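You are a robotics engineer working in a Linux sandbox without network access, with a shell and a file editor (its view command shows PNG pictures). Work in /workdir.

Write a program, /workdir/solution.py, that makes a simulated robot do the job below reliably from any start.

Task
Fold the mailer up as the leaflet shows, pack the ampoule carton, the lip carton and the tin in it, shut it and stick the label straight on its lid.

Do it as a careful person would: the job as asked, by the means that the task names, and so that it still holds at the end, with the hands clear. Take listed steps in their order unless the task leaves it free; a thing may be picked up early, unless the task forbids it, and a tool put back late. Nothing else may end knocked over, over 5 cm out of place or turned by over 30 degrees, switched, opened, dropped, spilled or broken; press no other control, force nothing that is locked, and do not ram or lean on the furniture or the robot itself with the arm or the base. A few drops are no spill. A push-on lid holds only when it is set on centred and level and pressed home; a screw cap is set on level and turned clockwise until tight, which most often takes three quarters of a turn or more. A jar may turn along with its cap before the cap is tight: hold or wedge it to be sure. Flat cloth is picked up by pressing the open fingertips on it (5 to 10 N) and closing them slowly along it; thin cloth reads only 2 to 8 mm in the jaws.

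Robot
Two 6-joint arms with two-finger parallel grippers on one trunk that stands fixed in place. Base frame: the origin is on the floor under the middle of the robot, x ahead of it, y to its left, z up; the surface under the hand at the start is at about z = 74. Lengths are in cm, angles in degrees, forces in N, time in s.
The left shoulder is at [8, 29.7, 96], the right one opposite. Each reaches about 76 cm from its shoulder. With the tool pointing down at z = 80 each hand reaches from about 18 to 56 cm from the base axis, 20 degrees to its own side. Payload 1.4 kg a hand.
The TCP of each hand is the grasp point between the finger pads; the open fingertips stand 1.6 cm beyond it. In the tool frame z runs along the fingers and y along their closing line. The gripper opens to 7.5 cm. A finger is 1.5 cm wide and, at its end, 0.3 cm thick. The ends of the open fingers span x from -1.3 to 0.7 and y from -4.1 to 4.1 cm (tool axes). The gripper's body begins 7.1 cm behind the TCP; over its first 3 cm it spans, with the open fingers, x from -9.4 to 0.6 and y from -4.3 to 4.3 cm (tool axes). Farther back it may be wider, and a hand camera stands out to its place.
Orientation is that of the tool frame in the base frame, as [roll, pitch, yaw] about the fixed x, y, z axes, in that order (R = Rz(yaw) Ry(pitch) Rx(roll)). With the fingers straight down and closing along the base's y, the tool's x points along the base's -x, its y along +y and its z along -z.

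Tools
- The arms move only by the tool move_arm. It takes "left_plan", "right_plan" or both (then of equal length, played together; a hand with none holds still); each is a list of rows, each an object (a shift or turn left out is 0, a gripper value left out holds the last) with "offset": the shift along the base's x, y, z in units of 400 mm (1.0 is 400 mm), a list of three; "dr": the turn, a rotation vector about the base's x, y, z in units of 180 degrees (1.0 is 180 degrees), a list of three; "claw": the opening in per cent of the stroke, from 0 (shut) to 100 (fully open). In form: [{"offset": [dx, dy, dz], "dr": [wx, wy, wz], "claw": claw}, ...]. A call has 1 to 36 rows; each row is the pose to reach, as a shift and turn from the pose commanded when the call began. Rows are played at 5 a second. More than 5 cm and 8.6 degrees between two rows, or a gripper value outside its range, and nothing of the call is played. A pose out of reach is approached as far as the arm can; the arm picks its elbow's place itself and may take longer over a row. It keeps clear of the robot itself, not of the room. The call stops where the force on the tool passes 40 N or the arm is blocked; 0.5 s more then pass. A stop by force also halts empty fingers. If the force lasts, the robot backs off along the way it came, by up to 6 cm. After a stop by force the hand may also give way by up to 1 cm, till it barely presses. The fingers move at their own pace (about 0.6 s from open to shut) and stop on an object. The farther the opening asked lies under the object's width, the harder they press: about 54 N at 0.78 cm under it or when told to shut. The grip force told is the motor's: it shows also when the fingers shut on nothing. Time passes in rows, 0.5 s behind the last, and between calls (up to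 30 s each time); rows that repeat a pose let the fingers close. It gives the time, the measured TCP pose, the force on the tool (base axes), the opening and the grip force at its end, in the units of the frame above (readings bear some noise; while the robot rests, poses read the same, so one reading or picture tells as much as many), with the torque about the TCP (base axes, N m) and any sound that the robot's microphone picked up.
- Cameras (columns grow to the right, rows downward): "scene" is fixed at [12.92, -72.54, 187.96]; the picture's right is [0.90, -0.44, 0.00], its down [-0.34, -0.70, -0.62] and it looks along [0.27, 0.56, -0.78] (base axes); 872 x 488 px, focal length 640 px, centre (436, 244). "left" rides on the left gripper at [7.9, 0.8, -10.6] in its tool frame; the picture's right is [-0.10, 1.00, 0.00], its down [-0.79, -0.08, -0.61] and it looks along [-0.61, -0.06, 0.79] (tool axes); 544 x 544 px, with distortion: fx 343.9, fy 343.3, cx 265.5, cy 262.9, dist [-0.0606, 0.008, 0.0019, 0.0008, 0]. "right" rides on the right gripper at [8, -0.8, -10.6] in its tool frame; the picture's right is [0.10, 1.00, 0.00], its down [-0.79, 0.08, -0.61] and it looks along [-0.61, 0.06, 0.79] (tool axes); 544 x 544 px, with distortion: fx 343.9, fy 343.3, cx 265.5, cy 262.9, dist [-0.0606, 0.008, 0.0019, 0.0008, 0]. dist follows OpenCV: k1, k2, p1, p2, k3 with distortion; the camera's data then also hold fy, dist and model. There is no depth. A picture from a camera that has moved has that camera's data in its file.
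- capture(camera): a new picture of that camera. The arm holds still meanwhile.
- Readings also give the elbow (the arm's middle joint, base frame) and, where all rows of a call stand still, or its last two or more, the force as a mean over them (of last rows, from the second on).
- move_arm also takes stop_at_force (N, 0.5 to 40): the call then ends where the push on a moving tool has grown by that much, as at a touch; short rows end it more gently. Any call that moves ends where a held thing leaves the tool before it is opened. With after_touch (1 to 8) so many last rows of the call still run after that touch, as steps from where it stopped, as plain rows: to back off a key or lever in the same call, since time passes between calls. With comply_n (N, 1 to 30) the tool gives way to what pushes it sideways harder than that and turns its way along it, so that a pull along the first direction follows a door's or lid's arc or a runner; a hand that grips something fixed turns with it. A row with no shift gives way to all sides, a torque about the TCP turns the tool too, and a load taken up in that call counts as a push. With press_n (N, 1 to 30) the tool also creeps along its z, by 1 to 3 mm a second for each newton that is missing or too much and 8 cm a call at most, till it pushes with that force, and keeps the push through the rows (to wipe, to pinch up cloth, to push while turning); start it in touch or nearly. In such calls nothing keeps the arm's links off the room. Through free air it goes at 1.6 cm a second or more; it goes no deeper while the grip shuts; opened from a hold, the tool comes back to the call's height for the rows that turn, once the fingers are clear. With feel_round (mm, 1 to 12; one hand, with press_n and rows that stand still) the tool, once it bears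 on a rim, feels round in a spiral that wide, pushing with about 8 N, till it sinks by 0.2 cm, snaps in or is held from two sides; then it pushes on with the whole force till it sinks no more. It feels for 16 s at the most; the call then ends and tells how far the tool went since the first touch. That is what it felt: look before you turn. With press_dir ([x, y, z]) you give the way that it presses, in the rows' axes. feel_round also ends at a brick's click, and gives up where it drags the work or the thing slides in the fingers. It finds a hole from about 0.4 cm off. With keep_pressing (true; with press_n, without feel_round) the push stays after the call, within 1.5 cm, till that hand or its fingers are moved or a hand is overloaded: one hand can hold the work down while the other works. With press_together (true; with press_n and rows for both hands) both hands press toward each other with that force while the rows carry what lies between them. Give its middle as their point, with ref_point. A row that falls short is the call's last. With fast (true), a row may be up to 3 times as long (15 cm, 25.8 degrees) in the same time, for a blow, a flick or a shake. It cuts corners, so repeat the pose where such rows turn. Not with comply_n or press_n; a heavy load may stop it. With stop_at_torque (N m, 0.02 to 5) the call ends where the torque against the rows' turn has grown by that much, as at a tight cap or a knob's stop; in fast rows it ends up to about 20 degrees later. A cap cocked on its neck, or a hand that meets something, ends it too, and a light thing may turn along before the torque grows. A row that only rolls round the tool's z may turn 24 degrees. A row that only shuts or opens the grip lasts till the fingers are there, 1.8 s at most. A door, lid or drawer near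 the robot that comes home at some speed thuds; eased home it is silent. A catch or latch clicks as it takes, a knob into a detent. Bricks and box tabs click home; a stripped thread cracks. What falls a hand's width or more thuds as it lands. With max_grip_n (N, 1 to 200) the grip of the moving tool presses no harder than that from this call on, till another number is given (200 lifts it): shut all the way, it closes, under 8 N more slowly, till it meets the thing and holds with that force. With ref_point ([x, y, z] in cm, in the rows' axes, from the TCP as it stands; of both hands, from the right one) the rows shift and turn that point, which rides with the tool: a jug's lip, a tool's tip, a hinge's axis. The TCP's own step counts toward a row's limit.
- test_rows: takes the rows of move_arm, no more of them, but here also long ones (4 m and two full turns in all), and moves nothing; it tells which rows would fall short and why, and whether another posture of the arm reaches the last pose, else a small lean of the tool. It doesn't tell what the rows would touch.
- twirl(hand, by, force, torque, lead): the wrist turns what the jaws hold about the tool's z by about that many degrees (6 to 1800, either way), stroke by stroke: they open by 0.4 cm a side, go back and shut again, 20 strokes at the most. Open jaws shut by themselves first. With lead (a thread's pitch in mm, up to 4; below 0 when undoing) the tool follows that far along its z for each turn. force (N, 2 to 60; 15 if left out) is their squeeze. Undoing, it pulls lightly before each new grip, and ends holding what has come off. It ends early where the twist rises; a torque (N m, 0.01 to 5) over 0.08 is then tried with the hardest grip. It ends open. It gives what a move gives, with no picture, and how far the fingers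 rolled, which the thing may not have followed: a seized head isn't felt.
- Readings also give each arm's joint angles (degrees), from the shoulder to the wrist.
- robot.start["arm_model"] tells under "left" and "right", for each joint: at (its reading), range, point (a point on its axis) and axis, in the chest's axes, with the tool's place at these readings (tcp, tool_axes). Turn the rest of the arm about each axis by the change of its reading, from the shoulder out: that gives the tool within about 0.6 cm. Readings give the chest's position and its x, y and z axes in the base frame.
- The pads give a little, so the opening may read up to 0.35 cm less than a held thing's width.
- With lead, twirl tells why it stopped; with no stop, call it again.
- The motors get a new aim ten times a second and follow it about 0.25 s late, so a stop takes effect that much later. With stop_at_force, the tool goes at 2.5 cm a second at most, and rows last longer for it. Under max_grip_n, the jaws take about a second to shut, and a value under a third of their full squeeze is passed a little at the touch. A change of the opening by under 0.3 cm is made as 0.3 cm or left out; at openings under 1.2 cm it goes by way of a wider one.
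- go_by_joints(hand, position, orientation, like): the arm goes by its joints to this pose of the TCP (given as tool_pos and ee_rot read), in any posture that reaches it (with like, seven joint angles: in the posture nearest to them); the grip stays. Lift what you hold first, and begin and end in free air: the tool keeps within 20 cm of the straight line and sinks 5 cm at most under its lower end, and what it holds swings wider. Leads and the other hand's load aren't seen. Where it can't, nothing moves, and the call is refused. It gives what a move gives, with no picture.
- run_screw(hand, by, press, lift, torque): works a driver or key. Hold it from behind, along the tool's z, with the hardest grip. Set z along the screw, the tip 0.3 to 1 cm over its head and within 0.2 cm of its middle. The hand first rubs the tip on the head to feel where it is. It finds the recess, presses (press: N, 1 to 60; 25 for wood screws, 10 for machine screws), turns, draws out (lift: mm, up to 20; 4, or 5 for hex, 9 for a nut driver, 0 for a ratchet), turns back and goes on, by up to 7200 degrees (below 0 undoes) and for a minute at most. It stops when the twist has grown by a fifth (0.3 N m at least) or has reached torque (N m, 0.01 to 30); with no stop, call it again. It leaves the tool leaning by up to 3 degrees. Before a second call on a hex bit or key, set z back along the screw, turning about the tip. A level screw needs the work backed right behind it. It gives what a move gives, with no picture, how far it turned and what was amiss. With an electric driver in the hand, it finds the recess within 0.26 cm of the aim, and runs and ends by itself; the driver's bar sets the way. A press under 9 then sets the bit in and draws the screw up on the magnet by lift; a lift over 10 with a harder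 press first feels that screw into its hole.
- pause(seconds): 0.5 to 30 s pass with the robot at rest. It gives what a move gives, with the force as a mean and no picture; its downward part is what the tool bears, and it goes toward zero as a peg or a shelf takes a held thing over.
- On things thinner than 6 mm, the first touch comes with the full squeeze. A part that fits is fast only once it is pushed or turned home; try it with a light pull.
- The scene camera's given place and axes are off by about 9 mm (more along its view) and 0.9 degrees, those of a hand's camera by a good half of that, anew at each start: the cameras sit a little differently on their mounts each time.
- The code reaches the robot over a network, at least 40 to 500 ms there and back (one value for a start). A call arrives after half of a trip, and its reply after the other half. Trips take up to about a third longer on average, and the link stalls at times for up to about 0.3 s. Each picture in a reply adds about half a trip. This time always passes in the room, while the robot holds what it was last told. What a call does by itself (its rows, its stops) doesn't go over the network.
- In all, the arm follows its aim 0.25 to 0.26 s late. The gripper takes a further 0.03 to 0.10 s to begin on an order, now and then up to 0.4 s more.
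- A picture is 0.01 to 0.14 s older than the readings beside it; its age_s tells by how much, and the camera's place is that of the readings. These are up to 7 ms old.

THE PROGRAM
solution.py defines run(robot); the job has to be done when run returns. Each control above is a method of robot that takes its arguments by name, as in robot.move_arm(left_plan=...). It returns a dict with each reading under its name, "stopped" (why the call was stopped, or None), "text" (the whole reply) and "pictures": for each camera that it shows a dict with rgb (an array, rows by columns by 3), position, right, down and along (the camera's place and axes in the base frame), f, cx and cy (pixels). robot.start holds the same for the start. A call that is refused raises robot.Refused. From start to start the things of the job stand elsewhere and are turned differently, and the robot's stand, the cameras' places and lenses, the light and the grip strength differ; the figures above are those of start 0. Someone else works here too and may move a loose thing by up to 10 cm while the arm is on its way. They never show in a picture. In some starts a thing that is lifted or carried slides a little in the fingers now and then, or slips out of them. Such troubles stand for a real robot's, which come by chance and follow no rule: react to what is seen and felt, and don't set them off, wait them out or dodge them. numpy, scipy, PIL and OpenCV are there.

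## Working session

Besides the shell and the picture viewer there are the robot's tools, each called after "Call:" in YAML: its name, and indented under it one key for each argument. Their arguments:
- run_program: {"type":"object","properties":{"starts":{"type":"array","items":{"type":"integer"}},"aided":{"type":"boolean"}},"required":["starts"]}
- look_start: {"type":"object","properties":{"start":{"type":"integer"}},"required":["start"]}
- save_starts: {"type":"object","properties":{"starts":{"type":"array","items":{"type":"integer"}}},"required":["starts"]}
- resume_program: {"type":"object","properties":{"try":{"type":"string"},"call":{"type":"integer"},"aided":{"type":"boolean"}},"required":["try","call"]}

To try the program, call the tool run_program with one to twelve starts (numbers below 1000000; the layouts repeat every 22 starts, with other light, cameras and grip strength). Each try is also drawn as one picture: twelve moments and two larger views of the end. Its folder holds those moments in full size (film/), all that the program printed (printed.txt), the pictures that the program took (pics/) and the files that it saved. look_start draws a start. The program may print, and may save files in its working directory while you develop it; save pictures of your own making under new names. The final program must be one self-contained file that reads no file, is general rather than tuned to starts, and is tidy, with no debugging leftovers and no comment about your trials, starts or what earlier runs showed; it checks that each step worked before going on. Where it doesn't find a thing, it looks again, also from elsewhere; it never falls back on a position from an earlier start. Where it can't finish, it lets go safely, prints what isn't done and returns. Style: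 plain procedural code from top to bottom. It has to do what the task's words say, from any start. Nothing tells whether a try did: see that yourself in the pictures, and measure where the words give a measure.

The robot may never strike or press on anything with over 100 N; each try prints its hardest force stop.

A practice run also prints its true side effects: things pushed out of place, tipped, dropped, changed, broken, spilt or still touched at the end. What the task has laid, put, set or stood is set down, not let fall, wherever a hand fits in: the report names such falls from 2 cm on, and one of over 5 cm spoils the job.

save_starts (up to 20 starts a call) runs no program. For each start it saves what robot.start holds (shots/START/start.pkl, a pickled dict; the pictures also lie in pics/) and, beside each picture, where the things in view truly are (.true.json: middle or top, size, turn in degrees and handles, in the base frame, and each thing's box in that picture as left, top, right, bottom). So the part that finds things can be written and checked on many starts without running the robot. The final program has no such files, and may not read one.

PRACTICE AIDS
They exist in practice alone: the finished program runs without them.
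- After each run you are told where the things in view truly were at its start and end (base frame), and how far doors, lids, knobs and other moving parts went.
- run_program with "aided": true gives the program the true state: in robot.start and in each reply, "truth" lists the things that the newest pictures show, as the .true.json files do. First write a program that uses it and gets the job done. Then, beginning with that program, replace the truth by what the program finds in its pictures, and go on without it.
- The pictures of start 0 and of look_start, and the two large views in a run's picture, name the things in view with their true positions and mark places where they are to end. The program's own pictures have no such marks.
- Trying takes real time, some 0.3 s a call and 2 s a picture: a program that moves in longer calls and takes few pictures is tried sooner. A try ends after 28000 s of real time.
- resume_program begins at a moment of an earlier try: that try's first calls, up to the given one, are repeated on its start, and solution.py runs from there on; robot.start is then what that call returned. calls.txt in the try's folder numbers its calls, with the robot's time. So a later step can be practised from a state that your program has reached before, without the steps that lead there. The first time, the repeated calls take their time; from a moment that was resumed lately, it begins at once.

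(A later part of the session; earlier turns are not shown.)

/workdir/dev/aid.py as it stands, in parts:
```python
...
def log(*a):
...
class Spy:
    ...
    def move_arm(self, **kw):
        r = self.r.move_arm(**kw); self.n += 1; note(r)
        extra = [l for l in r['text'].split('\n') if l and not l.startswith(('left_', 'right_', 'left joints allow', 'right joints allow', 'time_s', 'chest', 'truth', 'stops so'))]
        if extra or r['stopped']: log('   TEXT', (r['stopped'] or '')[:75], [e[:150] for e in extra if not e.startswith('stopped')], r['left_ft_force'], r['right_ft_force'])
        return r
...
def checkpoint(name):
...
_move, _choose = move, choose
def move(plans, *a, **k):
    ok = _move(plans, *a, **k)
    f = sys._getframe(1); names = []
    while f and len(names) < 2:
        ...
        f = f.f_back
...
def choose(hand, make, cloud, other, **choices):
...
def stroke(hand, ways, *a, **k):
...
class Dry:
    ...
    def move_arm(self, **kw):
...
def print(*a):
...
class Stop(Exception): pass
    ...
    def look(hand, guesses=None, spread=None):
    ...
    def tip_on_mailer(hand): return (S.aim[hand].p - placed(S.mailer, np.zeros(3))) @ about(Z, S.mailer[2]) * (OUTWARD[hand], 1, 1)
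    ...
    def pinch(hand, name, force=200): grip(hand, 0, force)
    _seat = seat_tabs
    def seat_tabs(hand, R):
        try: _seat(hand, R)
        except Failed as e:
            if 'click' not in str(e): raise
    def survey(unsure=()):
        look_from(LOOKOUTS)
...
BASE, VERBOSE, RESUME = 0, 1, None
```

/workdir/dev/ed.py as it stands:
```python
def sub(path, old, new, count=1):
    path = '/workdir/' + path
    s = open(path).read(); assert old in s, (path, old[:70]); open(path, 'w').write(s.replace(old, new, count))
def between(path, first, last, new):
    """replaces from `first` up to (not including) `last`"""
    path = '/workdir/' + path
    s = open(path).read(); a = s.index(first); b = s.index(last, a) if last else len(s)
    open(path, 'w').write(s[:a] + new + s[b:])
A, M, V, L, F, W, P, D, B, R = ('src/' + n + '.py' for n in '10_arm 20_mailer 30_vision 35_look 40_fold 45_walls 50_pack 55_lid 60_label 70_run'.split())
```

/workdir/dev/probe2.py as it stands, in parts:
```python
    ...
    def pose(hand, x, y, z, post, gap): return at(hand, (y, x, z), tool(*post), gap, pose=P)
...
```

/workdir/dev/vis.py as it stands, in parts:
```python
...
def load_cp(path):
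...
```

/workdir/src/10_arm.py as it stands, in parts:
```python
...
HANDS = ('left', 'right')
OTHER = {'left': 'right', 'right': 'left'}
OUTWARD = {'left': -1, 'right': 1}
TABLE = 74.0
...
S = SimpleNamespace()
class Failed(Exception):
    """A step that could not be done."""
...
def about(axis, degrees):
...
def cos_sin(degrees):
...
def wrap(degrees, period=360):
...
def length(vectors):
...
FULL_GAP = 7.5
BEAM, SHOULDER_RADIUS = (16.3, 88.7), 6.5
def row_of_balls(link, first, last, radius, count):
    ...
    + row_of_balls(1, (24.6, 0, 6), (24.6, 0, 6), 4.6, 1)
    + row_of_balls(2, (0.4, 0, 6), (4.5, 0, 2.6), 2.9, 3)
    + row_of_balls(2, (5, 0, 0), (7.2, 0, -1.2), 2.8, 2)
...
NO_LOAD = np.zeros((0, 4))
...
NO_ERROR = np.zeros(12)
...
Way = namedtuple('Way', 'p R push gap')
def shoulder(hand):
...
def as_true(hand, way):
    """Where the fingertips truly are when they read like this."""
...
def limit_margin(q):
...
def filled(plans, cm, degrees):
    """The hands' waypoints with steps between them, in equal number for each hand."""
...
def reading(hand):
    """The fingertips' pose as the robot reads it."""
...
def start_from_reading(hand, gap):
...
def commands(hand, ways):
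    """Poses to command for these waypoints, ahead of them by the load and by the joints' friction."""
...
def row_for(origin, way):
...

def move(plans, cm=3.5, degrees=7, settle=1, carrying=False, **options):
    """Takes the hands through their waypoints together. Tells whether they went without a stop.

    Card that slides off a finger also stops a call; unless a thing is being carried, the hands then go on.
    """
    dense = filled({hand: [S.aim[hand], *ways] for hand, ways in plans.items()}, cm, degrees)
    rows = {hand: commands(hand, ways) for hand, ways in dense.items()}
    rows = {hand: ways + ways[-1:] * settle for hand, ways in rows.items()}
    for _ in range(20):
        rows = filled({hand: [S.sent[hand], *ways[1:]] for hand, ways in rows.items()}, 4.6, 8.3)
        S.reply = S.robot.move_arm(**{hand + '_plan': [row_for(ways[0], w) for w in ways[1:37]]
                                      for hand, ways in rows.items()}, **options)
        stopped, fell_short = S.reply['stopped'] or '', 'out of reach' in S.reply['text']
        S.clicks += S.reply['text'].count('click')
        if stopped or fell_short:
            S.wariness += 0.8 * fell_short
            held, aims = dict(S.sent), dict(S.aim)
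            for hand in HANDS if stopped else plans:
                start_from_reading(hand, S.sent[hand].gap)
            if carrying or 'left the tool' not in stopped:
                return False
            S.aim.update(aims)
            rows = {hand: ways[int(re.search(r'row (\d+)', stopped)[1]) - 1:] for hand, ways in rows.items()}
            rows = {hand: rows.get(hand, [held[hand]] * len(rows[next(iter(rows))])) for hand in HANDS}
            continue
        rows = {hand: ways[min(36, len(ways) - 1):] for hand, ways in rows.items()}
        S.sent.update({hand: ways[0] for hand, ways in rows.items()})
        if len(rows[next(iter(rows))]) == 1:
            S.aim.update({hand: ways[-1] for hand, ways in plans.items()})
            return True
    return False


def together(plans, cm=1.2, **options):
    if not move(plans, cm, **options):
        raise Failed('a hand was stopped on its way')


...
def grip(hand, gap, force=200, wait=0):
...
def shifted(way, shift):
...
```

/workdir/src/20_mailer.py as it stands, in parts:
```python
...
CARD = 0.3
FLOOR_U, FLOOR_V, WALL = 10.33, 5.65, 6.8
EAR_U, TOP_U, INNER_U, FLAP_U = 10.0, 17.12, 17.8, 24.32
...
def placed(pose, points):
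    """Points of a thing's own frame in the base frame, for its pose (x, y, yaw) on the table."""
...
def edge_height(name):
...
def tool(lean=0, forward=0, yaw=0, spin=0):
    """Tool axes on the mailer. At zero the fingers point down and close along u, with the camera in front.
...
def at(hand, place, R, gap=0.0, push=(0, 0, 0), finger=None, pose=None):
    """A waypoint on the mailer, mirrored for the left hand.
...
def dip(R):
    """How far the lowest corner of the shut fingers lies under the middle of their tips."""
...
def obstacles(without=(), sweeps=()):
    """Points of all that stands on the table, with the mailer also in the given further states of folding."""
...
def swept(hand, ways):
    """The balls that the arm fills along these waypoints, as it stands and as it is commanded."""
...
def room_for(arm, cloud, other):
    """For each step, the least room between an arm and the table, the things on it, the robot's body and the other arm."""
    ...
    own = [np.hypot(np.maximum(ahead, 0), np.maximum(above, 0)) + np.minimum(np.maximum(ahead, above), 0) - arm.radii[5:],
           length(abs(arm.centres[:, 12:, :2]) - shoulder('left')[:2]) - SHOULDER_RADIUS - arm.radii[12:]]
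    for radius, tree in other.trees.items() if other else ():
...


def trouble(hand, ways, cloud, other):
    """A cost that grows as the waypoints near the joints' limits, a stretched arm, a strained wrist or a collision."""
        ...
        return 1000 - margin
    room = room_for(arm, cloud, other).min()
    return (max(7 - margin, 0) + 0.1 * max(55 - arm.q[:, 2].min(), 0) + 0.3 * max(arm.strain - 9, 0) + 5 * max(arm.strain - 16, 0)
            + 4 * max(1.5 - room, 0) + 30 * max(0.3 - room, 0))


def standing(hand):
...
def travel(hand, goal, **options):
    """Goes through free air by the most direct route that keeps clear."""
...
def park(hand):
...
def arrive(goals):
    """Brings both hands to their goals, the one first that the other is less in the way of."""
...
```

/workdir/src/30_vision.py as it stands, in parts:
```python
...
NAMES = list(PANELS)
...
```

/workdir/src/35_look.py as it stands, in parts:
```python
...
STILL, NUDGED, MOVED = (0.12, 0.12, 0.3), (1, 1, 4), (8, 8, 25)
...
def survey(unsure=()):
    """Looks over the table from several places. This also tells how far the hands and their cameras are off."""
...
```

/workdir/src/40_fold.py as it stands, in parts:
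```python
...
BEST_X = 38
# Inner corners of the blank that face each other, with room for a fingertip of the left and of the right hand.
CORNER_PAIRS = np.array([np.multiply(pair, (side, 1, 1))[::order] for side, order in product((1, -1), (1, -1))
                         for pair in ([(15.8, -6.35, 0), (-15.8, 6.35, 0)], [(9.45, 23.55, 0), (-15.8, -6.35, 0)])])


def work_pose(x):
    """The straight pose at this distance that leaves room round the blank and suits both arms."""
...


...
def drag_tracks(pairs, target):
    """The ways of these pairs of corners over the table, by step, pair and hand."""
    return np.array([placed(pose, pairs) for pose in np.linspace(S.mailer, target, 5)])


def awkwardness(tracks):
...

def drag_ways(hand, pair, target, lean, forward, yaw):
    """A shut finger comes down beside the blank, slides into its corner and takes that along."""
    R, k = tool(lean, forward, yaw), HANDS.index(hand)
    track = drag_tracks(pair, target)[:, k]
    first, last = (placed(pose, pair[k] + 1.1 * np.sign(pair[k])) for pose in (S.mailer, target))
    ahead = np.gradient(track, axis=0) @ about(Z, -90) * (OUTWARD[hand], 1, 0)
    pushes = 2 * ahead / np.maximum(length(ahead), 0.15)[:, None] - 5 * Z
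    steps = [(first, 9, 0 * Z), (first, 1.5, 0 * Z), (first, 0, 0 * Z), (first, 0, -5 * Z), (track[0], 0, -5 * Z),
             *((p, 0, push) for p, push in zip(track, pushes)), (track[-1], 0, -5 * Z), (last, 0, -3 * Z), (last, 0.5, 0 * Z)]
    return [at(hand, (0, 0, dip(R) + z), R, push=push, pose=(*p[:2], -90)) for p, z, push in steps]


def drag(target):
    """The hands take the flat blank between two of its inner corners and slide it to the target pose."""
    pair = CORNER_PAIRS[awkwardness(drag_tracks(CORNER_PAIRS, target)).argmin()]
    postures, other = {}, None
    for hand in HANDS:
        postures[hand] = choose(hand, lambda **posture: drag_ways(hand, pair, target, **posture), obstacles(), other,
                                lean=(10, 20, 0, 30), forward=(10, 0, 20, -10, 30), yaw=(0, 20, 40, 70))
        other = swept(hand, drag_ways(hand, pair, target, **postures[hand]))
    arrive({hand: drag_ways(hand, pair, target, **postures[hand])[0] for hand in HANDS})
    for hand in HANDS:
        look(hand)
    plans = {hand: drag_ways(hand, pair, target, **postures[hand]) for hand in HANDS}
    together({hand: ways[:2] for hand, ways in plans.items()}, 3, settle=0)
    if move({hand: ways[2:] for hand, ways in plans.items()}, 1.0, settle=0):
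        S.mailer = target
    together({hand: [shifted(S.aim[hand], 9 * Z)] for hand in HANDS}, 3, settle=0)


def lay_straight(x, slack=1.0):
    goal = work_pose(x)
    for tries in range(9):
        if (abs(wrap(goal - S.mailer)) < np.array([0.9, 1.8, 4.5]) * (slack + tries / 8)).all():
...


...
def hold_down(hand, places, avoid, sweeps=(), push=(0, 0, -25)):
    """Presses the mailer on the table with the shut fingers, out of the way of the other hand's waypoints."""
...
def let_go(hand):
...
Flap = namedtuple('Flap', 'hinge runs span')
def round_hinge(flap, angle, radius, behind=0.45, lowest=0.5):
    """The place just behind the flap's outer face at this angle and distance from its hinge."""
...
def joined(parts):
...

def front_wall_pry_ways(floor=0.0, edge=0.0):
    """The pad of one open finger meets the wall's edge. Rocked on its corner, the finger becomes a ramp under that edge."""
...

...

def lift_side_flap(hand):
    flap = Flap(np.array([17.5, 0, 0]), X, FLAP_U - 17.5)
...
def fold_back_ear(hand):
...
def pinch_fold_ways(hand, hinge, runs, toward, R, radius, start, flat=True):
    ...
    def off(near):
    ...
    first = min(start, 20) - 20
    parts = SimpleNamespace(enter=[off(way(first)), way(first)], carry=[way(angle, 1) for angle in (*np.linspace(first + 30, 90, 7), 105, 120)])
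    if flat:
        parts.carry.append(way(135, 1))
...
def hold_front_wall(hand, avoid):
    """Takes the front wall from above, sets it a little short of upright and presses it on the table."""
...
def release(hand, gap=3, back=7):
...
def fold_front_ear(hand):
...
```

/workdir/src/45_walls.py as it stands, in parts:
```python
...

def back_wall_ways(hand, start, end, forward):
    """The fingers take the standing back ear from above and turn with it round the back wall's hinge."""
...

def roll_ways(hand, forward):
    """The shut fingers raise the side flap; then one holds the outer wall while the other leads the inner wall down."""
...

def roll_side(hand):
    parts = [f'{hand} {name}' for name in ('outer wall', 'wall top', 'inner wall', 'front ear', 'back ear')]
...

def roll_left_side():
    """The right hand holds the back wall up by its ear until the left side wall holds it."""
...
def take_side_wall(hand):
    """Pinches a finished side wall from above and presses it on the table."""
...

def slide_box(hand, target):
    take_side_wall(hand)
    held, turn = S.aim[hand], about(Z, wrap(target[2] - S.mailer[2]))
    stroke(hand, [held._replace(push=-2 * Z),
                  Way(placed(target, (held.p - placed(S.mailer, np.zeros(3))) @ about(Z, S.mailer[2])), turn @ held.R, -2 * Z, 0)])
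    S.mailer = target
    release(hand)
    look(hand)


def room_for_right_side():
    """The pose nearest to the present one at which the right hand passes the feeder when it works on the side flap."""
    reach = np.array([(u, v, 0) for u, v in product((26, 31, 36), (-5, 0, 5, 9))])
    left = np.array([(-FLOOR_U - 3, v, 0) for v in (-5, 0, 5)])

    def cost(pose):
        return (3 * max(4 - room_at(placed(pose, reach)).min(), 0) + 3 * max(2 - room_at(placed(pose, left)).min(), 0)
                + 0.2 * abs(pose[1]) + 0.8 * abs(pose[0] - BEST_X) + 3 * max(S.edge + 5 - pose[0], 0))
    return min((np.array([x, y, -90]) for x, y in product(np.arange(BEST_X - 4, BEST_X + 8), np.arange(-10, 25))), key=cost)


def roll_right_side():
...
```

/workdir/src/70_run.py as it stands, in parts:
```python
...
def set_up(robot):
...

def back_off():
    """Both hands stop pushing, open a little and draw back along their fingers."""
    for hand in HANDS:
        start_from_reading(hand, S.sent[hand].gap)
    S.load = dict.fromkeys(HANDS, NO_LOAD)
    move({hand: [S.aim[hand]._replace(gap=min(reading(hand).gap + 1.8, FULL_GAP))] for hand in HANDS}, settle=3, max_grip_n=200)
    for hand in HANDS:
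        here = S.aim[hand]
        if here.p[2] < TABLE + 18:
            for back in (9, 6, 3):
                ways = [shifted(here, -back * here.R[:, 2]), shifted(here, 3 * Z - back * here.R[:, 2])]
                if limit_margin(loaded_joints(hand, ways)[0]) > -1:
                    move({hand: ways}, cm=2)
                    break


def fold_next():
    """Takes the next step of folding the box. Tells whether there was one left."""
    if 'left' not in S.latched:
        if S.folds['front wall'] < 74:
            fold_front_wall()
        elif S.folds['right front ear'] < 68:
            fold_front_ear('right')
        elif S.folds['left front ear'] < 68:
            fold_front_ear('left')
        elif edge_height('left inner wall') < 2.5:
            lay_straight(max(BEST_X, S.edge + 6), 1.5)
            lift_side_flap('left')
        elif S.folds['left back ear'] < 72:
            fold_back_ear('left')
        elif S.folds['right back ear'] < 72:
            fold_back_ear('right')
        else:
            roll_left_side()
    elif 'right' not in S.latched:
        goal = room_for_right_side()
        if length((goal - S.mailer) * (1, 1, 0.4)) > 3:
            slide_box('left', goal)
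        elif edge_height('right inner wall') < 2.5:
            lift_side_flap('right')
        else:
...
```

```bash
cd /workdir && cp -r src old/src_ctx10a && python3 - <<'E'
exec(open('dev/ed.py').read())
# --- arm model and stops
sub(A, "    + row_of_balls(2, (0.4, 0, 6),", "    + row_of_balls(1, (26.5, -4, 6), (26.5, 4, 6), 1.6, 2)\n    + row_of_balls(2, (8, -2, 1), (8, -2, 1), 2.2, 1)\n    + row_of_balls(2, (0.4, 0, 6),")
between(A, "def move(", "def together(", '''def move(plans, cm=3.5, degrees=7, settle=1, carrying=False, **options):
    """Takes the hands through their waypoints together. Tells whether they got there.

    Card that slides off a finger, or a jolt, also stops a call; unless a thing is being carried, the hands then go on.
    """
    dense = filled({hand: [S.aim[hand], *ways] for hand, ways in plans.items()}, cm, degrees)
    rows = {hand: commands(hand, ways) for hand, ways in dense.items()}
    rows = {hand: ways + ways[-1:] * settle for hand, ways in rows.items()}
    patience = 0 if carrying else 8
    while True:
        rows = filled({hand: [S.sent[hand], *ways[1:]] for hand, ways in rows.items()}, 4.6, 8.3)
        S.reply = S.robot.move_arm(**{hand + '_plan': [row_for(ways[0], w) for w in ways[1:37]]
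                                      for hand, ways in rows.items()}, **options)
        stopped, fell_short = S.reply['stopped'] or '', 'out of reach' in S.reply['text']
        S.clicks += S.reply['text'].count('click')
        if stopped or fell_short:
            S.wariness += 0.8 * fell_short
            held, aims, leads = dict(S.sent), dict(S.aim), dict(S.lead)
            for hand in HANDS if stopped else plans:
                start_from_reading(hand, S.sent[hand].gap)
            patience -= 1 if 'left the tool' in stopped else 3 if 'force' in stopped else 9
            row = re.search(r'row (\\d+)', stopped)
            if patience < 0 or fell_short or not row:
                return False
            S.aim, S.lead = aims, leads
            rows = {hand: ways[:1] + ways[max(int(row[1]) - 1, 1):] for hand, ways in rows.items()}
            rows = {hand: rows.get(hand, [held[hand]] * len(rows[next(iter(rows))])) for hand in HANDS}
            continue
        rows = {hand: ways[min(36, len(ways) - 1):] for hand, ways in rows.items()}
        S.sent.update({hand: ways[0] for hand, ways in rows.items()})
        if len(rows[next(iter(rows))]) == 1:
            S.aim.update({hand: ways[-1] for hand, ways in plans.items()})
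            return True


''')
sub(M, "length(abs(arm.centres[:, 12:, :2]) - shoulder('left')[:2]) - SHOULDER_RADIUS - arm.radii[12:]]", "length(abs(arm.centres[:, 14:, :2]) - shoulder('left')[:2]) - SHOULDER_RADIUS - arm.radii[14:]]")
sub(M, """    room = room_for(arm, cloud, other).min()
    return (max(7 - margin, 0) + 0.1 * max(55 - arm.q[:, 2].min(), 0) + 0.3 * max(arm.strain - 9, 0) + 5 * max(arm.strain - 16, 0)
""", """    room = room_for(arm, cloud, other).min()
    return (max(7 - margin, 0) + 0.015 * max(55 - arm.q[:, 2].min(), 0) ** 2 + 0.3 * max(arm.strain - 9, 0) + 5 * max(arm.strain - 16, 0)
""")
# --- drag
between(F, "# Inner corners of the blank", "def work_pose", '''# Inner corners of the blank that face each other, with room for a fingertip of the left and of the right hand.
CORNER_PAIRS = np.array([np.multiply(pair, (side, 1, 1))[::order] for side, order in product((1, -1), (1, -1)) for pair in (
    [(15.7, -6.25, 0), (-15.7, 6.25, 0)], [(9.35, 23.45, 0), (-15.7, -6.25, 0)], [(9.35, 23.45, 0), (0, -12, 0)])])


''')
between(F, "def drag_ways", "def lay_straight", '''def drag_ways(hand, pair, target, lean, forward, yaw):
    """A shut finger comes down beside the blank, slides into its corner and takes that along, pushing toward the other hand."""
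    R, k = tool(lean, forward, yaw), HANDS.index(hand)
    tracks, mirrored = drag_tracks(pair, target), about(Z, -90) * (OUTWARD[hand], 1, 0)
    first, last = (placed(pose, pair[k] + 1.1 * np.sign(pair[k])) for pose in (S.mailer, target))
    ahead, across = np.gradient(tracks[:, k], axis=0) @ mirrored, (tracks[:, 1 - k] - tracks[:, k]) @ mirrored
    squeezes = 4.5 * across / length(across)[:, None] - 4 * Z
    pushes = squeezes + 2 * ahead / np.maximum(length(ahead), 0.15)[:, None]
    steps = [(first, 9, 0 * Z), (first, 1.5, 0 * Z), (first, 0, 0 * Z), (first, 0, -4 * Z), (tracks[0, k], 0, squeezes[0]),
             *((p, 0, push) for p, push in zip(tracks[:, k], pushes)), (tracks[-1, k], 0, squeezes[-1]), (last, 0.2, 0 * Z), (last, 1, 0 * Z)]
    return [at(hand, (0, 0, dip(R) + z), R, push=push, pose=(*p[:2], -90)) for p, z, push in steps]


def drag(target):
    """The hands take the flat blank between two of its inner corners and slide it to the target pose."""
    pair = CORNER_PAIRS[awkwardness(drag_tracks(CORNER_PAIRS, target)).argmin()]
    postures, other = {}, None
    for hand in HANDS:
        postures[hand] = choose(hand, lambda **posture: drag_ways(hand, pair, target, **posture), obstacles(), other,
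                                lean=(5, 12, -3, 20), forward=(5, 12, -3, 20, -10, 28), yaw=(0, 20, 40, 70))
        other = swept(hand, drag_ways(hand, pair, target, **postures[hand]))
    arrive({hand: drag_ways(hand, pair, target, **postures[hand])[0] for hand in HANDS})
    for hand in HANDS:
        look(hand)
    plans = {hand: drag_ways(hand, pair, target, **postures[hand]) for hand in HANDS}
    together({hand: ways[:2] for hand, ways in plans.items()}, 3, settle=0)
    together({hand: ways[2:4] for hand, ways in plans.items()}, 0.6, settle=0)
    if move({hand: ways[4:] for hand, ways in plans.items()}, 1.0, settle=0):
        S.mailer = target
    together({hand: [shifted(S.aim[hand], 9 * Z)] for hand in HANDS}, 3, settle=0)


''')
sub(F, "np.linspace(S.mailer, target, 5)", "np.linspace(S.mailer, target, 6)")
# --- front wall
between(F, "def front_wall_pry_ways", "def lift_side_flap", '''# Ways to pry up the front wall: the push, and the hand's lean, yaw and forward tilt at first, in between and for the lift.
ROCKING = (8.5, (-3, 14, 8), (28, 14, 8), (28, -4, 20))
WIDE_ROCKING = (9, (-3, 24, 3), (30, 24, 3), (30, -4, 20))
RUBBING = (11, (0, 0, 2), (0, 0, 2), (0, 0, 2))


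def front_wall_pry_ways(u, manner=ROCKING, floor=0.0, edge=0.0):
    """The pad of one open finger meets the wall's edge. Rocked on its corner, the finger becomes a ramp under that edge."""
    def way(radius, z, inward, down, posture, gap=6):
        lean, yaw, forward = posture
        R = about(Z, -yaw) @ about(X, forward) @ tool(lean, spin=90)
        place = (u + 0.55 * (1 - cos_sin(lean)[0]), -FLOOR_V - radius, z + 0.5 * abs(R[2, 0]))
        return at('right', place, R, gap, inward * Y - down * Z, finger=-Y)
    push, first, rocked, ramp = manner
    lift = [way(edge + WALL * c - 0.1, floor - 0.7 + WALL * s, push * (1 - 0.45 * s), -2 * s, ramp)
            for c, s in map(cos_sin, range(14, 71, 14))]
    return SimpleNamespace(
        over=[way(8.2, 9, 0, 0, first), way(8.2, 2, 0, 0, first)], touch=[way(8.2, 0.1, 0, 0, first), way(8.2, 0, 0, 6, first)],
        push=[way(8.2, floor, 2, 4, first), way(6.9, floor, push + 1, 4, first), way(6.9, floor, push, 4, first)],
        rock=[way(WALL + edge, floor, push, 3, posture) for posture in (rocked, ramp)], lift=lift,
        leave=[way(5, 7, 0, 0, ramp), way(8.2, 9, 0, 0, first)])


def pry_front_wall(u, manner):
    ways = front_wall_pry_ways(u, manner)
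    stroke('right', ways.over, cm=3, settle=0)
    stroke('right', ways.touch, cm=0.7)
    floor = tip_on_mailer('right')[2] - ways.touch[1].p[2] + TABLE
    stroke('right', front_wall_pry_ways(u, manner, floor).push, cm=0.6)
    edge = np.clip((S.aim['right'].p - as_true('right', reading('right')).p) @ about(Z, S.mailer[2])[:, 1], -0.8, 0.8)
    log('floor %.2f edge %.2f' % (floor, edge))
    ways = front_wall_pry_ways(u, manner, floor, edge)
    stroke('right', ways.rock, settle=0)
    stroke('right', ways.lift, settle=0)
    stroke('right', ways.leave, cm=2)


def front_wall_fold_ways(u, lean, forward):
    """The shut fingers carry the raised wall over until it nearly lies on the floor, so that it springs back to upright."""
    def way(angle, radius=5.6, force=0.0):
        c, s = cos_sin(angle)
        place = round_hinge(Flap(np.array([u, -FLOOR_V, 0]), -Y, WALL), angle, radius)
        return at('right', place, tool(lean, forward, spin=90), push=force * (s * Y + c * Z))
    return SimpleNamespace(enter=[way(50, 12), way(20, 8.5), way(15, 6.5), way(40, 6, 2)],
                           carry=[way(angle, force=angle / 20) for angle in (60, 80, 100, 120, 140, 160, 175)] + [way(175, force=15)],
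                           leave=[way(175, force=6), way(150, force=4), way(120, force=2), way(95), way(80), way(70, 8), way(70, 11)])


def fold_front_wall():
    """The blank lies either with room for a finger before the wall, or with the wall over the table's edge."""
    parts = S.unsure = ['front wall', 'left front ear', 'right front ear']
    if S.folds['front wall'] < 14:
        lay_straight(S.edge + 9.5 if S.edge >= 27 else max(S.edge + 15.8, 37.3))
    u = min((2.4, -2.4, 4, -4, -6), key=lambda u: abs(placed(S.mailer, (u, 0, 0))[1] + 2))
    chosen = choose('right', lambda **choice: joined(front_wall_fold_ways(**choice)), obstacles(without=parts), None,
                    u=(u + 4.5,), lean=(28, 20), forward=(10, 18, 3))
    path = joined(front_wall_pry_ways(u)) + joined(front_wall_fold_ways(**chosen))
    hold_down('left', [(-u + side, 3.8) for side in (0, 1, 2)], path, [{'front wall': 90}], (0, -4, -22))
    look('right')
    for manner in (ROCKING, WIDE_ROCKING, RUBBING, ROCKING, RUBBING):
        if S.folds['front wall'] < 14 and abs(wrap(S.mailer[2] + 90)) < 15:
            pry_front_wall(u, manner)
            look('right', {'front wall': (S.folds['front wall'], 15, 33)})
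    if S.folds['front wall'] < 14:
        raise Failed('the front wall did not come off the table')
    ways = front_wall_fold_ways(**chosen)
    stroke('right', ways.enter[:2], cm=2.5, settle=0)
    stroke('right', ways.enter[2:] + ways.carry, settle=4)
    stroke('right', ways.leave, cm=1.6)
    look('right', {'front wall': (60, 88), 'left front ear': (-38,), 'right front ear': (0, -38)})
    let_go('left')


''')
sub(F, """    parts = SimpleNamespace(enter=[off(way(first)), way(first)], carry=[way(angle, 1) for angle in (*np.linspace(first + 30, 90, 7), 105, 120)])
""", """    entry = way(first, behind=1.3, room=2.2)
    parts = SimpleNamespace(enter=[off(entry), entry], carry=[way(angle, 1) for angle in (*np.linspace(first + 30, 90, 7), 105, 120)])
""")
# --- back wall
between(W, "def back_wall_ways", "def roll_ways", '''def back_wall_ways(hand, start, end):
    """The fingers take the standing back ear from above and turn with it round the back wall's hinge."""
    def way(angle, gap=0.0, back_off=0.0):
        R = tool(0, max(angle - start, 2 * back_off))
        pinch = np.array([EAR_U + 0.2, FLOOR_V, CARD / 2]) + about(X, angle) @ (0, 4.9, 2.9)
        return at(hand, pinch + (1.2 - back_off) * R[:, 2], R, gap)
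    return SimpleNamespace(take=[way(start, 4, 7), way(start, 4, 4), way(start, 4)],
                           carry=[way(angle) for angle in np.linspace(start, end, 9)],
                           back=[way(angle) for angle in np.linspace(end, 0.5 * (end - 5), 4)],
                           leave=[way(0.5 * (end - 5), 4), way(0.5 * (end - 5), 4, 7)])


def raise_back_wall(hand):
    """Raises the back wall in two goes, as the wrist cannot turn far enough in one, and keeps hold of it."""
    path = joined(back_wall_ways(hand, S.folds['back wall'], 63)) + joined(back_wall_ways(hand, 27, 86))
    hold_down(OTHER[hand], [(3, -1), (5, -1), (1, -1)], path, [{'back wall': angle} for angle in (30, 60, 75, 88)], (0, 0, -8))
    for end in (63, 86)[int(S.folds['back wall'] > 18):]:
        stroke(hand, back_wall_ways(hand, S.folds['back wall'], end).take[:1], cm=2.5)
        look(hand, {'back wall': (S.folds['back wall'],)}, STILL)
        ways = back_wall_ways(hand, S.folds['back wall'], end)
        stroke(hand, ways.take, cm=2)
        pinch(hand, 'back ear', 40)
        stroke(hand, ways.carry, degrees=5)
        if end < 80:
            stroke(hand, ways.back)
            grip(hand, 4)
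            stroke(hand, ways.leave, cm=2.5)
        S.folds['back wall'] = end if end > 80 else 26
    let_go(OTHER[hand])


''')
between(W, "def roll_side", "def roll_left_side", '''def seating_way(hand, forward, z, gap, down=0):
    """The fingers lie astride the double wall. Tilted by 45 degrees and low down, they bring the palm onto its top."""
    return at(hand, (FLOOR_U + 0.1 - max(gap, 0.9) / 2, np.interp(forward, (28, 45), (0, 3.3)), z), tool(0, forward), gap, (0, 0, -down))


def roll_side(hand):
    """The palm presses on the rolled wall while the fingers bring its tabs over the floor's slots."""
    parts = [f'{hand} {name}' for name in ('outer wall', 'wall top', 'inner wall', 'front ear', 'back ear')]
    S.unsure = ['back wall', *parts]
    chosen = choose(hand, lambda forward: joined(roll_ways(hand, forward)), obstacles(without=parts), standing(OTHER[hand]),
                    forward=(28, 24, 20, 15))
    travel(hand, roll_ways(hand, **chosen).enter[0])
    look(hand, {name: (S.folds[name],) for name in ('back wall', *parts[3:])})
    ways, clicks = roll_ways(hand, **chosen), S.clicks
    stroke(hand, ways.enter, cm=1.8)
    stroke(hand, ways.carry + ways.roll + [seating_way(hand, chosen['forward'], 2, 3.4), seating_way(hand, chosen['forward'], 2, 1.5)])
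    stroke(hand, [seating_way(hand, 45, 2, 1.5)])
    for down, squeeze in ((18, 30), (23, 18), (28, 200), (28, 14)):
        if S.clicks == clicks:
            stroke(hand, [seating_way(hand, 45, 1.4, 1.5), seating_way(hand, 45, 1.4, 1.5, down)], cm=0.6)
            stroke(hand, [seating_way(hand, 45, 1.4, 0, down)], cm=FULL_GAP, settle=8, max_grip_n=squeeze)
    stroke(hand, [seating_way(hand, 45, 1.5, 0, 6)], max_grip_n=200)
    S.folds.update(zip(parts, (90, 84, 96, 92, 92)))
    if S.clicks == clicks:
        raise Failed(f'the tabs of the {hand} wall did not click home')
    S.latched.append(hand)


''')
sub('dev/aid.py', """    _seat = seat_tabs
    def seat_tabs(hand, R):
        try: _seat(hand, R)
        except Failed as e:
            if 'click' not in str(e): raise
""", """    _roll = roll_side
    def roll_side(hand):
        try: _roll(hand)
        except Failed as e:
            if 'click' not in str(e): raise
            S.latched.append(hand)
""")
sub('dev/aid.py', "(r['stopped'] or '')[:75]", "(r['stopped'] or '')[:170]")
E
grep -n "release(" src/*.py
```

```text
src/40_fold.py:351:def release(hand, gap=3, back=7):
src/40_fold.py:372:    release(OTHER[hand])
src/45_walls.py:94:    release('left')
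src/45_walls.py:119:    release(hand)
src/45_walls.py:137:    release('left')
src/45_walls.py:138:    release('right')
```

```bash
cd /workdir && python3 - <<'E'
exec(open('dev/ed.py').read())
between(W, "def slide_box", "def room_for_right_side", '''def slide_box(hand, target):
    """Slides the mailer toward the target pose by a wall that stands."""
    park(OTHER[hand])
    if hand in S.latched:
        take_side_wall(hand)
    else:
        hold_front_wall(hand, [S.aim[OTHER[hand]]])
    held, turn = S.aim[hand], np.clip(wrap(target[2] - S.mailer[2]), -30, 30)
    target, place = np.r_[target[:2], S.mailer[2] + turn], (held.p - placed(S.mailer, np.zeros(3))) @ about(Z, S.mailer[2])
    stroke(hand, [held._replace(push=-2 * Z), Way(placed(target, place), about(Z, turn) @ held.R, -2 * Z, 0)])
    S.mailer = target
    release(hand)
    look(hand)


def is_off(goal, cm):
    return length(wrap(goal - S.mailer) * (1, 1, 0.4)) > cm


''')
between(R, "def back_off", None, '''def back_off():
    """Both hands stop pushing, let go and draw back the way that has the most room."""
    S.load = dict.fromkeys(HANDS, NO_LOAD)
    for hand in HANDS:
        start_from_reading(hand, S.sent[hand].gap)
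    gaps = {hand: min(reading(hand).gap + 1.8 * (reading(hand).gap > 0.01), FULL_GAP) for hand in HANDS}
    move({hand: [S.aim[hand]._replace(gap=gaps[hand])] for hand in HANDS}, settle=3, max_grip_n=200)
    for hand in sorted(HANDS, key=lambda hand: -S.aim[hand].p[2]):
        here, cloud, other = S.aim[hand], obstacles(), standing(OTHER[hand])

        def crowding(shift):
            arm = swept(hand, [here, shifted(here, shift)])
            return (np.maximum(2 - room_for(arm, cloud, other), 0) ** 2).mean() + 9 * max(-limit_margin(arm.q), 0)
        if here.p[2] < TABLE + 18:
            shifts = [up * Z - back * here.R[:, 2] for up, back in ((9, 0), (5, 5), (2, 9), (0, 10), (5, 0))]
            move({hand: [shifted(here, min(shifts, key=crowding))]}, cm=1.5)


def fold_next():
    """Takes the next step of folding the box. Tells whether there was one left."""
    if S.folds['front wall'] < 74:
        fold_front_wall()
    elif 'left' not in S.latched:
        goal = work_pose(max(BEST_X, S.edge + 9))
        if is_off(goal, 4.2):
            slide_box('left' if goal[1] + S.mailer[1] > 0 else 'right', goal)
        elif S.folds['right front ear'] < 68:
            fold_front_ear('right')
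        elif S.folds['left front ear'] < 68:
            fold_front_ear('left')
        elif edge_height('left inner wall') < 2.2:
            lift_side_flap('left')
        elif S.folds['left back ear'] < 72:
            fold_back_ear('left')
        elif S.folds['right back ear'] < 72:
            fold_back_ear('right')
        else:
            roll_left_side()
    elif 'right' not in S.latched:
        goal = room_for_right_side()
        if is_off(goal, 3):
            slide_box('left', goal)
        elif edge_height('right inner wall') < 2.2:
            lift_side_flap('right')
        else:
            roll_right_side()
    else:
        return False
    return True


def see_through(take_step, most):
    """Takes steps until none is left. After one that fails, the hands let go and the table is looked over anew."""
    trouble_met, upset = 'it took too many steps', False
    for _ in range(most):
        try:
            if upset:
                back_off()
                survey(S.unsure)
            upset = False
            if not take_step():
                return
        except (Failed, S.robot.Refused) as failure:
            trouble_met, upset = str(failure), True
            print(f'Trying again, as {failure}.')
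    raise Failed(trouble_met)
''')
E
cat > dev/box.py <<'E'
def run(robot):
    set_up(robot)
    try:
        if not RESUME: survey(); checkpoint('survey')
        see_through(fold_next, 16); checkpoint('box'); log('DONE box')
    except Failed as e: log('FAILED', e)
    except Stop: log('STOPPED')
E
(timeout 550 dev/mk dev/box.py -d 9 0 6 10 20 | cut -c1-230)
```

```text
--- start 9
== survey t=18.6
  choose hold_down l {'place': (4.4, 3.8), 'lean': 40, 'forward': -10, 'turn': (0, 45)} cost 28.0 margin 39 q3 78 strain 13 room -0.4 (2.0s) cloud 4.5 ball 38 row 4/8 at [-15.  -6.   5.] table 5.1 beam 15.1 arm 0.6
floor 0.00 edge -0.80
floor -0.06 edge 0.00
floor -0.03 edge -0.00
floor -0.03 edge 0.00
  choose roll_side l {'forward': 28} cost 3.7 margin 23 q3 124 strain 0 room 0.6 (0.0s) cloud 0.6 ball 48 row 3/21 at [-29.  -1.   2.] table 4.0 beam 4.5 arm 7.2
floor -0.06 edge 0.00
== box t=418.8
DONE box
PRINT dry ok 418.8 s 190 calls 46 looks
--- start 0
== survey t=17.0
  choose hold_down l {'place': (-2, 3.8), 'lean': 40, 'forward': 20, 'turn': (-50, 0)} cost 82.9 margin 11 q3 33 strain 13 room -1.7 (1.9s) cloud 3.9 ball 38 row 4/8 at [-11.  -6.   7.] table 4.6 beam 21.4 arm -0.7
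floor 0.00 edge -0.80
floor -0.06 edge 0.00
floor -0.03 edge -0.00
floor -0.03 edge -0.00
floor -0.06 edge 0.00
== box t=439.8
DONE box
PRINT dry ok 439.8 s 200 calls 48 looks
--- start 6
== survey t=17.8
  choose hold_down l {'place': (8, 3.8), 'lean': 40, 'forward': 0, 'turn': (0, 45)} cost 75.5 margin 17 q3 39 strain 19 room -1.1 (1.2s) cloud 4.7 ball 38 row 4/8 at [-15.  -6.   5.] table 4.5 beam 14.9 arm -0.1
floor 0.00 edge -0.80
floor -0.06 edge 0.00
PRINT Trying again, as the left hand finds no posture for its work.
--- start 10
== survey t=16.4
  choose hold_down l {'place': (-2, 3.8), 'lean': 40, 'forward': -10, 'turn': (0, 45)} cost 40.7 margin 38 q3 80 strain 12 room -0.7 (2.2s) cloud 3.6 ball 38 row 4/8 at [-11.  -6.   7.] table 5.1 beam 15.2 arm 0.3
floor 0.00 edge -0.80
floor -0.06 edge 0.00
floor -0.03 edge -0.00
floor -0.03 edge -0.00
floor -0.06 edge 0.00
== box t=452.2
DONE box
PRINT dry ok 452.2 s 202 calls 54 looks
--- start 20
== survey t=19.2
  choose hold_down l {'place': (-2, 3.8), 'lean': 40, 'forward': -10, 'turn': (0, 45)} cost 54.5 margin 37 q3 80 strain 12 room -1.1 (2.1s) cloud 3.6 ball 38 row 4/8 at [-11.  -6.   7.] table 5.1 beam 15.8 arm -0.1
floor 0.00 edge -0.80
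floor -0.06 edge 0.00
floor -0.03 edge -0.00
floor -0.03 edge -0.00
PRINT Trying again, as the right hand cannot reach a place.
```

```bash
cd /workdir && python3 - <<'E'
exec(open('dev/ed.py').read())
sub(F, "push * (1 - 0.45 * s), -2 * s, ramp)", "push * (1 - 0.45 * s), -2 * s, ramp, 6 - 3 * s)")
sub(F, "leave=[way(5, 7, 0, 0, ramp), way(8.2, 9, 0, 0, first)])", "leave=[way(5, 7, 0, 0, ramp, 3.2), way(8.2, 9, 0, 0, first)])")
sub(F, """def front_wall_fold_ways(u, lean, forward):""", """def front_wall_fold_ways(u, lean, forward):""")
sub(F, """    def way(angle, radius=5.6, force=0.0):
        c, s = cos_sin(angle)
        place = round_hinge(Flap(np.array([u, -FLOOR_V, 0]), -Y, WALL), angle, radius)
        return at('right', place, tool(lean, forward, spin=90), push=force * (s * Y + c * Z))
""", """    def way(angle, radius=5.0, force=0.0):
        c, s = cos_sin(angle)
        place = round_hinge(Flap(np.array([u, -FLOOR_V, 0]), -Y, WALL), angle, radius)
        return at('right', place, tool(lean, np.interp(radius, (5, 8), (28, forward)), spin=90), push=force * (s * Y + c * Z))
""")
sub(F, "enter=[way(50, 12), way(20, 8.5), way(15, 6.5), way(40, 6, 2)]", "enter=[way(50, 12), way(20, 8.5), way(15, 6.5), way(40, 5.8, 3)]")
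sub(F, "forward=(10, 18, 3))", "forward=(18, 10, 3))")
E
cat > /tmp/h.py <<'E'
exec(open('/workdir/dev/vis.py').read())
import glob
load_cp(sorted(glob.glob('/workdir/runs/069_*/cp_laid.pkl'))[0]); S.wariness = 0
for h in HANDS: S.error[h] = NO_ERROR
S.clutter = np.zeros((0, 3)); S.places = {}
for pose, u in (((37.3, 0, -90), 2.4), ((37.3, 6, -90), 4), ((42.5, 0, -90), 2.4), ((41, -18, -90), -6), ((38, -9, -90), -6)):
    S.mailer = np.array(pose, float)
    parts = {**vars(front_wall_pry_ways(u)), **vars(front_wall_fold_ways(u + 4.5, 28, 10))}
    print(pose, 'own', {k: round(trouble('right', w + w[-1:], obstacles(without=NAMES), None), 1) for k, w in parts.items()})
    arms = {k: swept('right', w + w[-1:]) for k, w in parts.items()}
    res = []
    for lean, forward, turn in product((10, 20, 30, 40), (10, 0, -10, 20), ((0, 0), (0, 45), (0, 90), (-25, 0), (25, 0), (25, 90), (-25, 90), (-50, 0), (-50, 90))):
        R = tool(lean, forward, *turn)
        ways = [at('left', (-u, 3.8, z + CARD + dip(R)), R, push=share * np.array((0, -4, -22))) for z, share in ((1.8, 0), (-0.1, 0), (-0.1, 1))]
        own = trouble('left', ways, obstacles(), None)
        if own > 10: continue
        a = swept('left', ways)
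        d = {k: min((t.query(a.centres)[0] - a.radii - r).min() for r, t in o.trees.items()) for k, o in arms.items()}
        res.append((min(d.values()), lean, forward, turn, round(own, 1), ' '.join('%s %.1f' % kv for kv in d.items())))
    for r in sorted(res, reverse=True)[:4]: print('   %.1f' % r[0], *r[1:])
E
python3 /tmp/h.py
```

```text
Traceback (most recent call last):
  File "/tmp/h.py", line 9, in <module>
    print(pose, 'own', {k: round(trouble('right', w + w[-1:], obstacles(without=NAMES), None), 1) for k, w in parts.items()})
                                                              ~~~~~~~~~^^^^^^^^^^^^^^^
  File "<string>", line 430, in obstacles
  File "<string>", line 382, in mailer_points
ValueError: need at least one array to concatenate
```

```bash
cd /workdir && sed -i 's/obstacles(without=NAMES)/obstacles()/' /tmp/h.py && python3 /tmp/h.py
```

```text
(37.3, 0, -90) own {'over': 0.0, 'touch': 0.0, 'push': np.float64(1.4), 'rock': np.float64(0.5), 'lift': np.float64(0.5), 'leave': 0.0, 'enter': np.float64(2.1), 'carry': np.float64(1.6)}
   -0.0 40 -10 (0, 45) 1.3 over -0.0 touch 4.5 push 0.9 rock 5.3 lift 4.6 leave 5.8 enter 12.2 carry 5.8
   -0.3 40 20 (-50, 0) 1.4 over -0.3 touch 4.7 push 1.7 rock 5.3 lift 5.6 leave 5.8 enter 12.4 carry 5.8
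   -0.5 30 20 (-50, 0) 0.9 over -0.5 touch 4.2 push 0.6 rock 5.0 lift 3.9 leave 5.8 enter 11.5 carry 5.8
   -0.6 40 0 (-25, 0) 1.4 over -0.6 touch 2.8 push 0.1 rock 5.4 lift 6.1 leave 5.8 enter 12.5 carry 5.8
(37.3, 6, -90) own {'over': 0.0, 'touch': 0.0, 'push': np.float64(1.3), 'rock': np.float64(0.3), 'lift': np.float64(0.3), 'leave': 0.0, 'enter': np.float64(2.1), 'carry': np.float64(1.6)}
   -0.1 20 20 (-50, 0) 0.7 over 0.2 touch 2.8 push -0.1 rock 2.8 lift 2.0 leave 4.2 enter 9.1 carry 4.2
   -0.4 30 0 (0, 45) 1.2 over 0.1 touch 2.7 push -0.4 rock 2.9 lift 2.1 leave 4.3 enter 9.2 carry 4.3
   -0.4 40 10 (-25, 0) 1.7 over -0.1 touch 2.3 push -0.4 rock 5.5 lift 5.0 leave 5.8 enter 12.3 carry 5.8
   -0.9 40 -10 (0, 45) 1.1 over -0.9 touch 5.0 push 1.7 rock 5.5 lift 4.7 leave 5.8 enter 12.1 carry 5.8
(42.5, 0, -90) own {'over': 0.0, 'touch': 0.0, 'push': np.float64(1.7), 'rock': np.float64(0.8), 'lift': np.float64(0.8), 'leave': 0.0, 'enter': 0.0, 'carry': np.float64(1.7)}
   -1.5 40 10 (-25, 0) 1.8 over -1.5 touch 2.0 push -0.5 rock 4.9 lift 4.7 leave 5.8 enter 12.2 carry 5.8
   -1.7 40 20 (-50, 0) 7.6 over -1.7 touch 0.5 push -0.7 rock 5.0 lift 5.4 leave 5.8 enter 12.2 carry 5.8
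   -2.3 40 -10 (0, 0) 2.7 over -0.9 touch 1.3 push -2.3 rock 5.0 lift 5.4 leave 5.8 enter 10.9 carry 5.8
   -2.4 40 0 (0, 45) 6.2 over -1.1 touch 0.1 push -2.4 rock 4.0 lift 3.0 leave 5.7 enter 10.5 carry 5.7
(41, -18, -90) own {'over': 0.0, 'touch': 0.0, 'push': np.float64(2.1), 'rock': np.float64(1.3), 'lift': np.float64(1.2), 'leave': 0.0, 'enter': 0.0, 'carry': np.float64(1.6)}
   -0.9 40 10 (-25, 0) 9.5 over 2.5 touch 2.0 push -0.9 rock 4.4 lift 4.5 leave 5.8 enter 11.9 carry 5.8
   -2.3 40 -10 (0, 90) 5.9 over 0.3 touch 0.3 push -2.3 rock 0.7 lift 0.3 leave 3.2 enter 8.0 carry 3.2
   -2.4 30 0 (0, 0) 6.7 over -0.8 touch -1.9 push -2.4 rock 1.5 lift 1.9 leave 4.4 enter 7.5 carry 4.4
   -3.2 30 0 (0, 45) 6.8 over -0.6 touch -0.7 push -3.2 rock 2.5 lift 1.6 leave 4.3 enter 9.7 carry 4.3
(38, -9, -90) own {'over': 0.0, 'touch': 0.0, 'push': np.float64(1.5), 'rock': np.float64(0.6), 'lift': np.float64(0.6), 'leave': 0.0, 'enter': 0.0, 'carry': np.float64(1.7)}
   -0.5 40 20 (-50, 0) 1.4 over -0.5 touch 4.1 push 1.3 rock 5.2 lift 5.5 leave 5.8 enter 12.4 carry 5.8
   -0.6 40 -10 (0, 45) 1.3 over -0.6 touch 4.0 push 0.4 rock 5.2 lift 4.5 leave 5.8 enter 12.2 carry 5.8
   -0.7 40 10 (-25, 0) 1.9 over 0.2 touch 2.3 push -0.7 rock 5.2 lift 4.9 leave 5.8 enter 12.3 carry 5.8
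   -0.8 40 0 (-25, 0) 1.4 over -0.8 touch 2.2 push 0.1 rock 5.3 lift 6.1 leave 5.8 enter 12.4 carry 5.8
```

```bash
cd /workdir && cat > /tmp/h.py <<'E'
exec(open('/workdir/dev/vis.py').read())
import glob
load_cp(sorted(glob.glob('/workdir/runs/069_*/cp_laid.pkl'))[0]); S.wariness = 0
for h in HANDS: S.error[h] = NO_ERROR
S.clutter = np.zeros((0, 3)); S.places = {}
for pose, u, v, off in (((37.3, 0, -90), 2.4, 3.8, 0), ((37.3, 0, -90), 2.4, 4.8, 1.5), ((37.3, 0, -90), -2.4, 4.8, 1.5), ((37.3, 0, -90), 6, 4.8, 1.5), ((37.3, 0, -78), 2.4, 3.8, 0), ((41, 0, -90), 2.4, 4.8, 1.5),((41, 0, -90), -2.4, 4.8, 1.5), ((41, 0, -78), 2.4, 4.8, 1.5), ((41, -18, -90), -6, 4.8, 1.5)):
    S.mailer = np.array(pose, float)
    p = front_wall_pry_ways(u)
    arm = swept('right', p.touch + p.push + p.rock + p.lift)
    print(pose, u, v, off)
    res = []
    for lean, forward, turn in product((20, 30, 40, 48), (10, 0, -10, -20), ((0, 0), (0, 45), (0, 90), (0, -45), (0, 20), (0, 65))):
        R = tool(lean, forward, *turn)
        ways = [at('left', (-u + off, v, z + CARD + dip(R)), R, push=share * np.array((0, -4, -20))) for z, share in ((-0.1, 0), (-0.1, 1))]
        own = trouble('left', ways, obstacles(), None)
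        if own > 6: continue
        a = swept('left', ways)
        d = length(a.centres[:, None, :, None] - arm.centres[None, :, None]) - a.radii[:, None] - arm.radii
        k = np.unravel_index(d.argmin(), d.shape)
        res.append((d.min(), lean, forward, turn, round(own, 1), [int(x) for x in k], a.real, arm.real))
    for r in sorted(res, reverse=True)[:3]: print('   %.1f' % r[0], *r[1:])
E
python3 /tmp/h.py
```

```text
(37.3, 0, -90) 2.4 3.8 0
   2.4 48 -20 (0, 45) 1.3 [7, 20, 3, 21] 4 17
   2.3 48 -20 (0, 65) 1.1 [7, 20, 8, 14] 4 17
   2.1 40 -20 (0, 65) 0.4 [7, 20, 8, 14] 4 17
(37.3, 0, -90) 2.4 4.8 1.5
   3.6 48 -20 (0, 65) 1.1 [7, 20, 7, 14] 4 17
   3.5 48 -10 (0, 20) 1.7 [7, 20, 8, 14] 4 17
   2.7 48 -10 (0, 45) 1.5 [7, 20, 8, 14] 4 17
(37.3, 0, -90) -2.4 4.8 1.5
   3.8 48 -10 (0, 20) 1.6 [0, 20, 38, 25] 4 17
   3.3 48 -20 (0, 65) 1.1 [7, 20, 3, 21] 4 17
   3.2 48 -10 (0, 45) 1.3 [7, 20, 9, 14] 4 17
(37.3, 0, -90) 6 4.8 1.5
   3.4 48 -10 (0, 20) 1.9 [7, 20, 8, 14] 4 17
   2.9 48 -20 (0, 65) 1.1 [7, 20, 7, 14] 4 17
   2.5 48 -20 (0, 45) 1.8 [7, 20, 4, 21] 4 17
(37.3, 0, -78) 2.4 3.8 0
   3.7 48 -20 (0, 45) 1.5 [7, 20, 8, 14] 4 17
   3.4 48 -20 (0, 20) 1.8 [0, 20, 38, 25] 4 17
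   3.1 40 -20 (0, 45) 0.9 [7, 20, 8, 14] 4 17
(41, 0, -90) 2.4 4.8 1.5
   2.6 48 -10 (0, 20) 1.7 [7, 20, 7, 21] 4 17
   1.6 40 -10 (0, 20) 1.1 [7, 20, 8, 14] 4 17
   1.6 48 -10 (0, 45) 1.5 [7, 20, 8, 14] 4 17
(41, 0, -90) -2.4 4.8 1.5
   2.6 48 -10 (0, 20) 1.6 [7, 20, 8, 14] 4 17
   1.9 48 -20 (0, 90) 5.8 [7, 20, 8, 14] 4 17
   1.9 40 -10 (0, 20) 1.0 [7, 20, 8, 14] 4 17
(41, 0, -78) 2.4 4.8 1.5
   4.7 48 -20 (0, 20) 1.8 [7, 20, 4, 21] 4 17
   4.5 48 -20 (0, 45) 1.4 [7, 20, 8, 19] 4 17
   3.8 48 -20 (0, 65) 1.3 [7, 20, 8, 19] 4 17
(41, -18, -90) -6 4.8 1.5
   2.2 48 -10 (0, 45) 4.7 [7, 20, 8, 19] 4 17
   1.5 48 -10 (0, 65) 2.7 [7, 20, 8, 19] 4 17
   -1.0 40 -10 (0, 90) 2.9 [7, 20, 9, 19] 4 17
```

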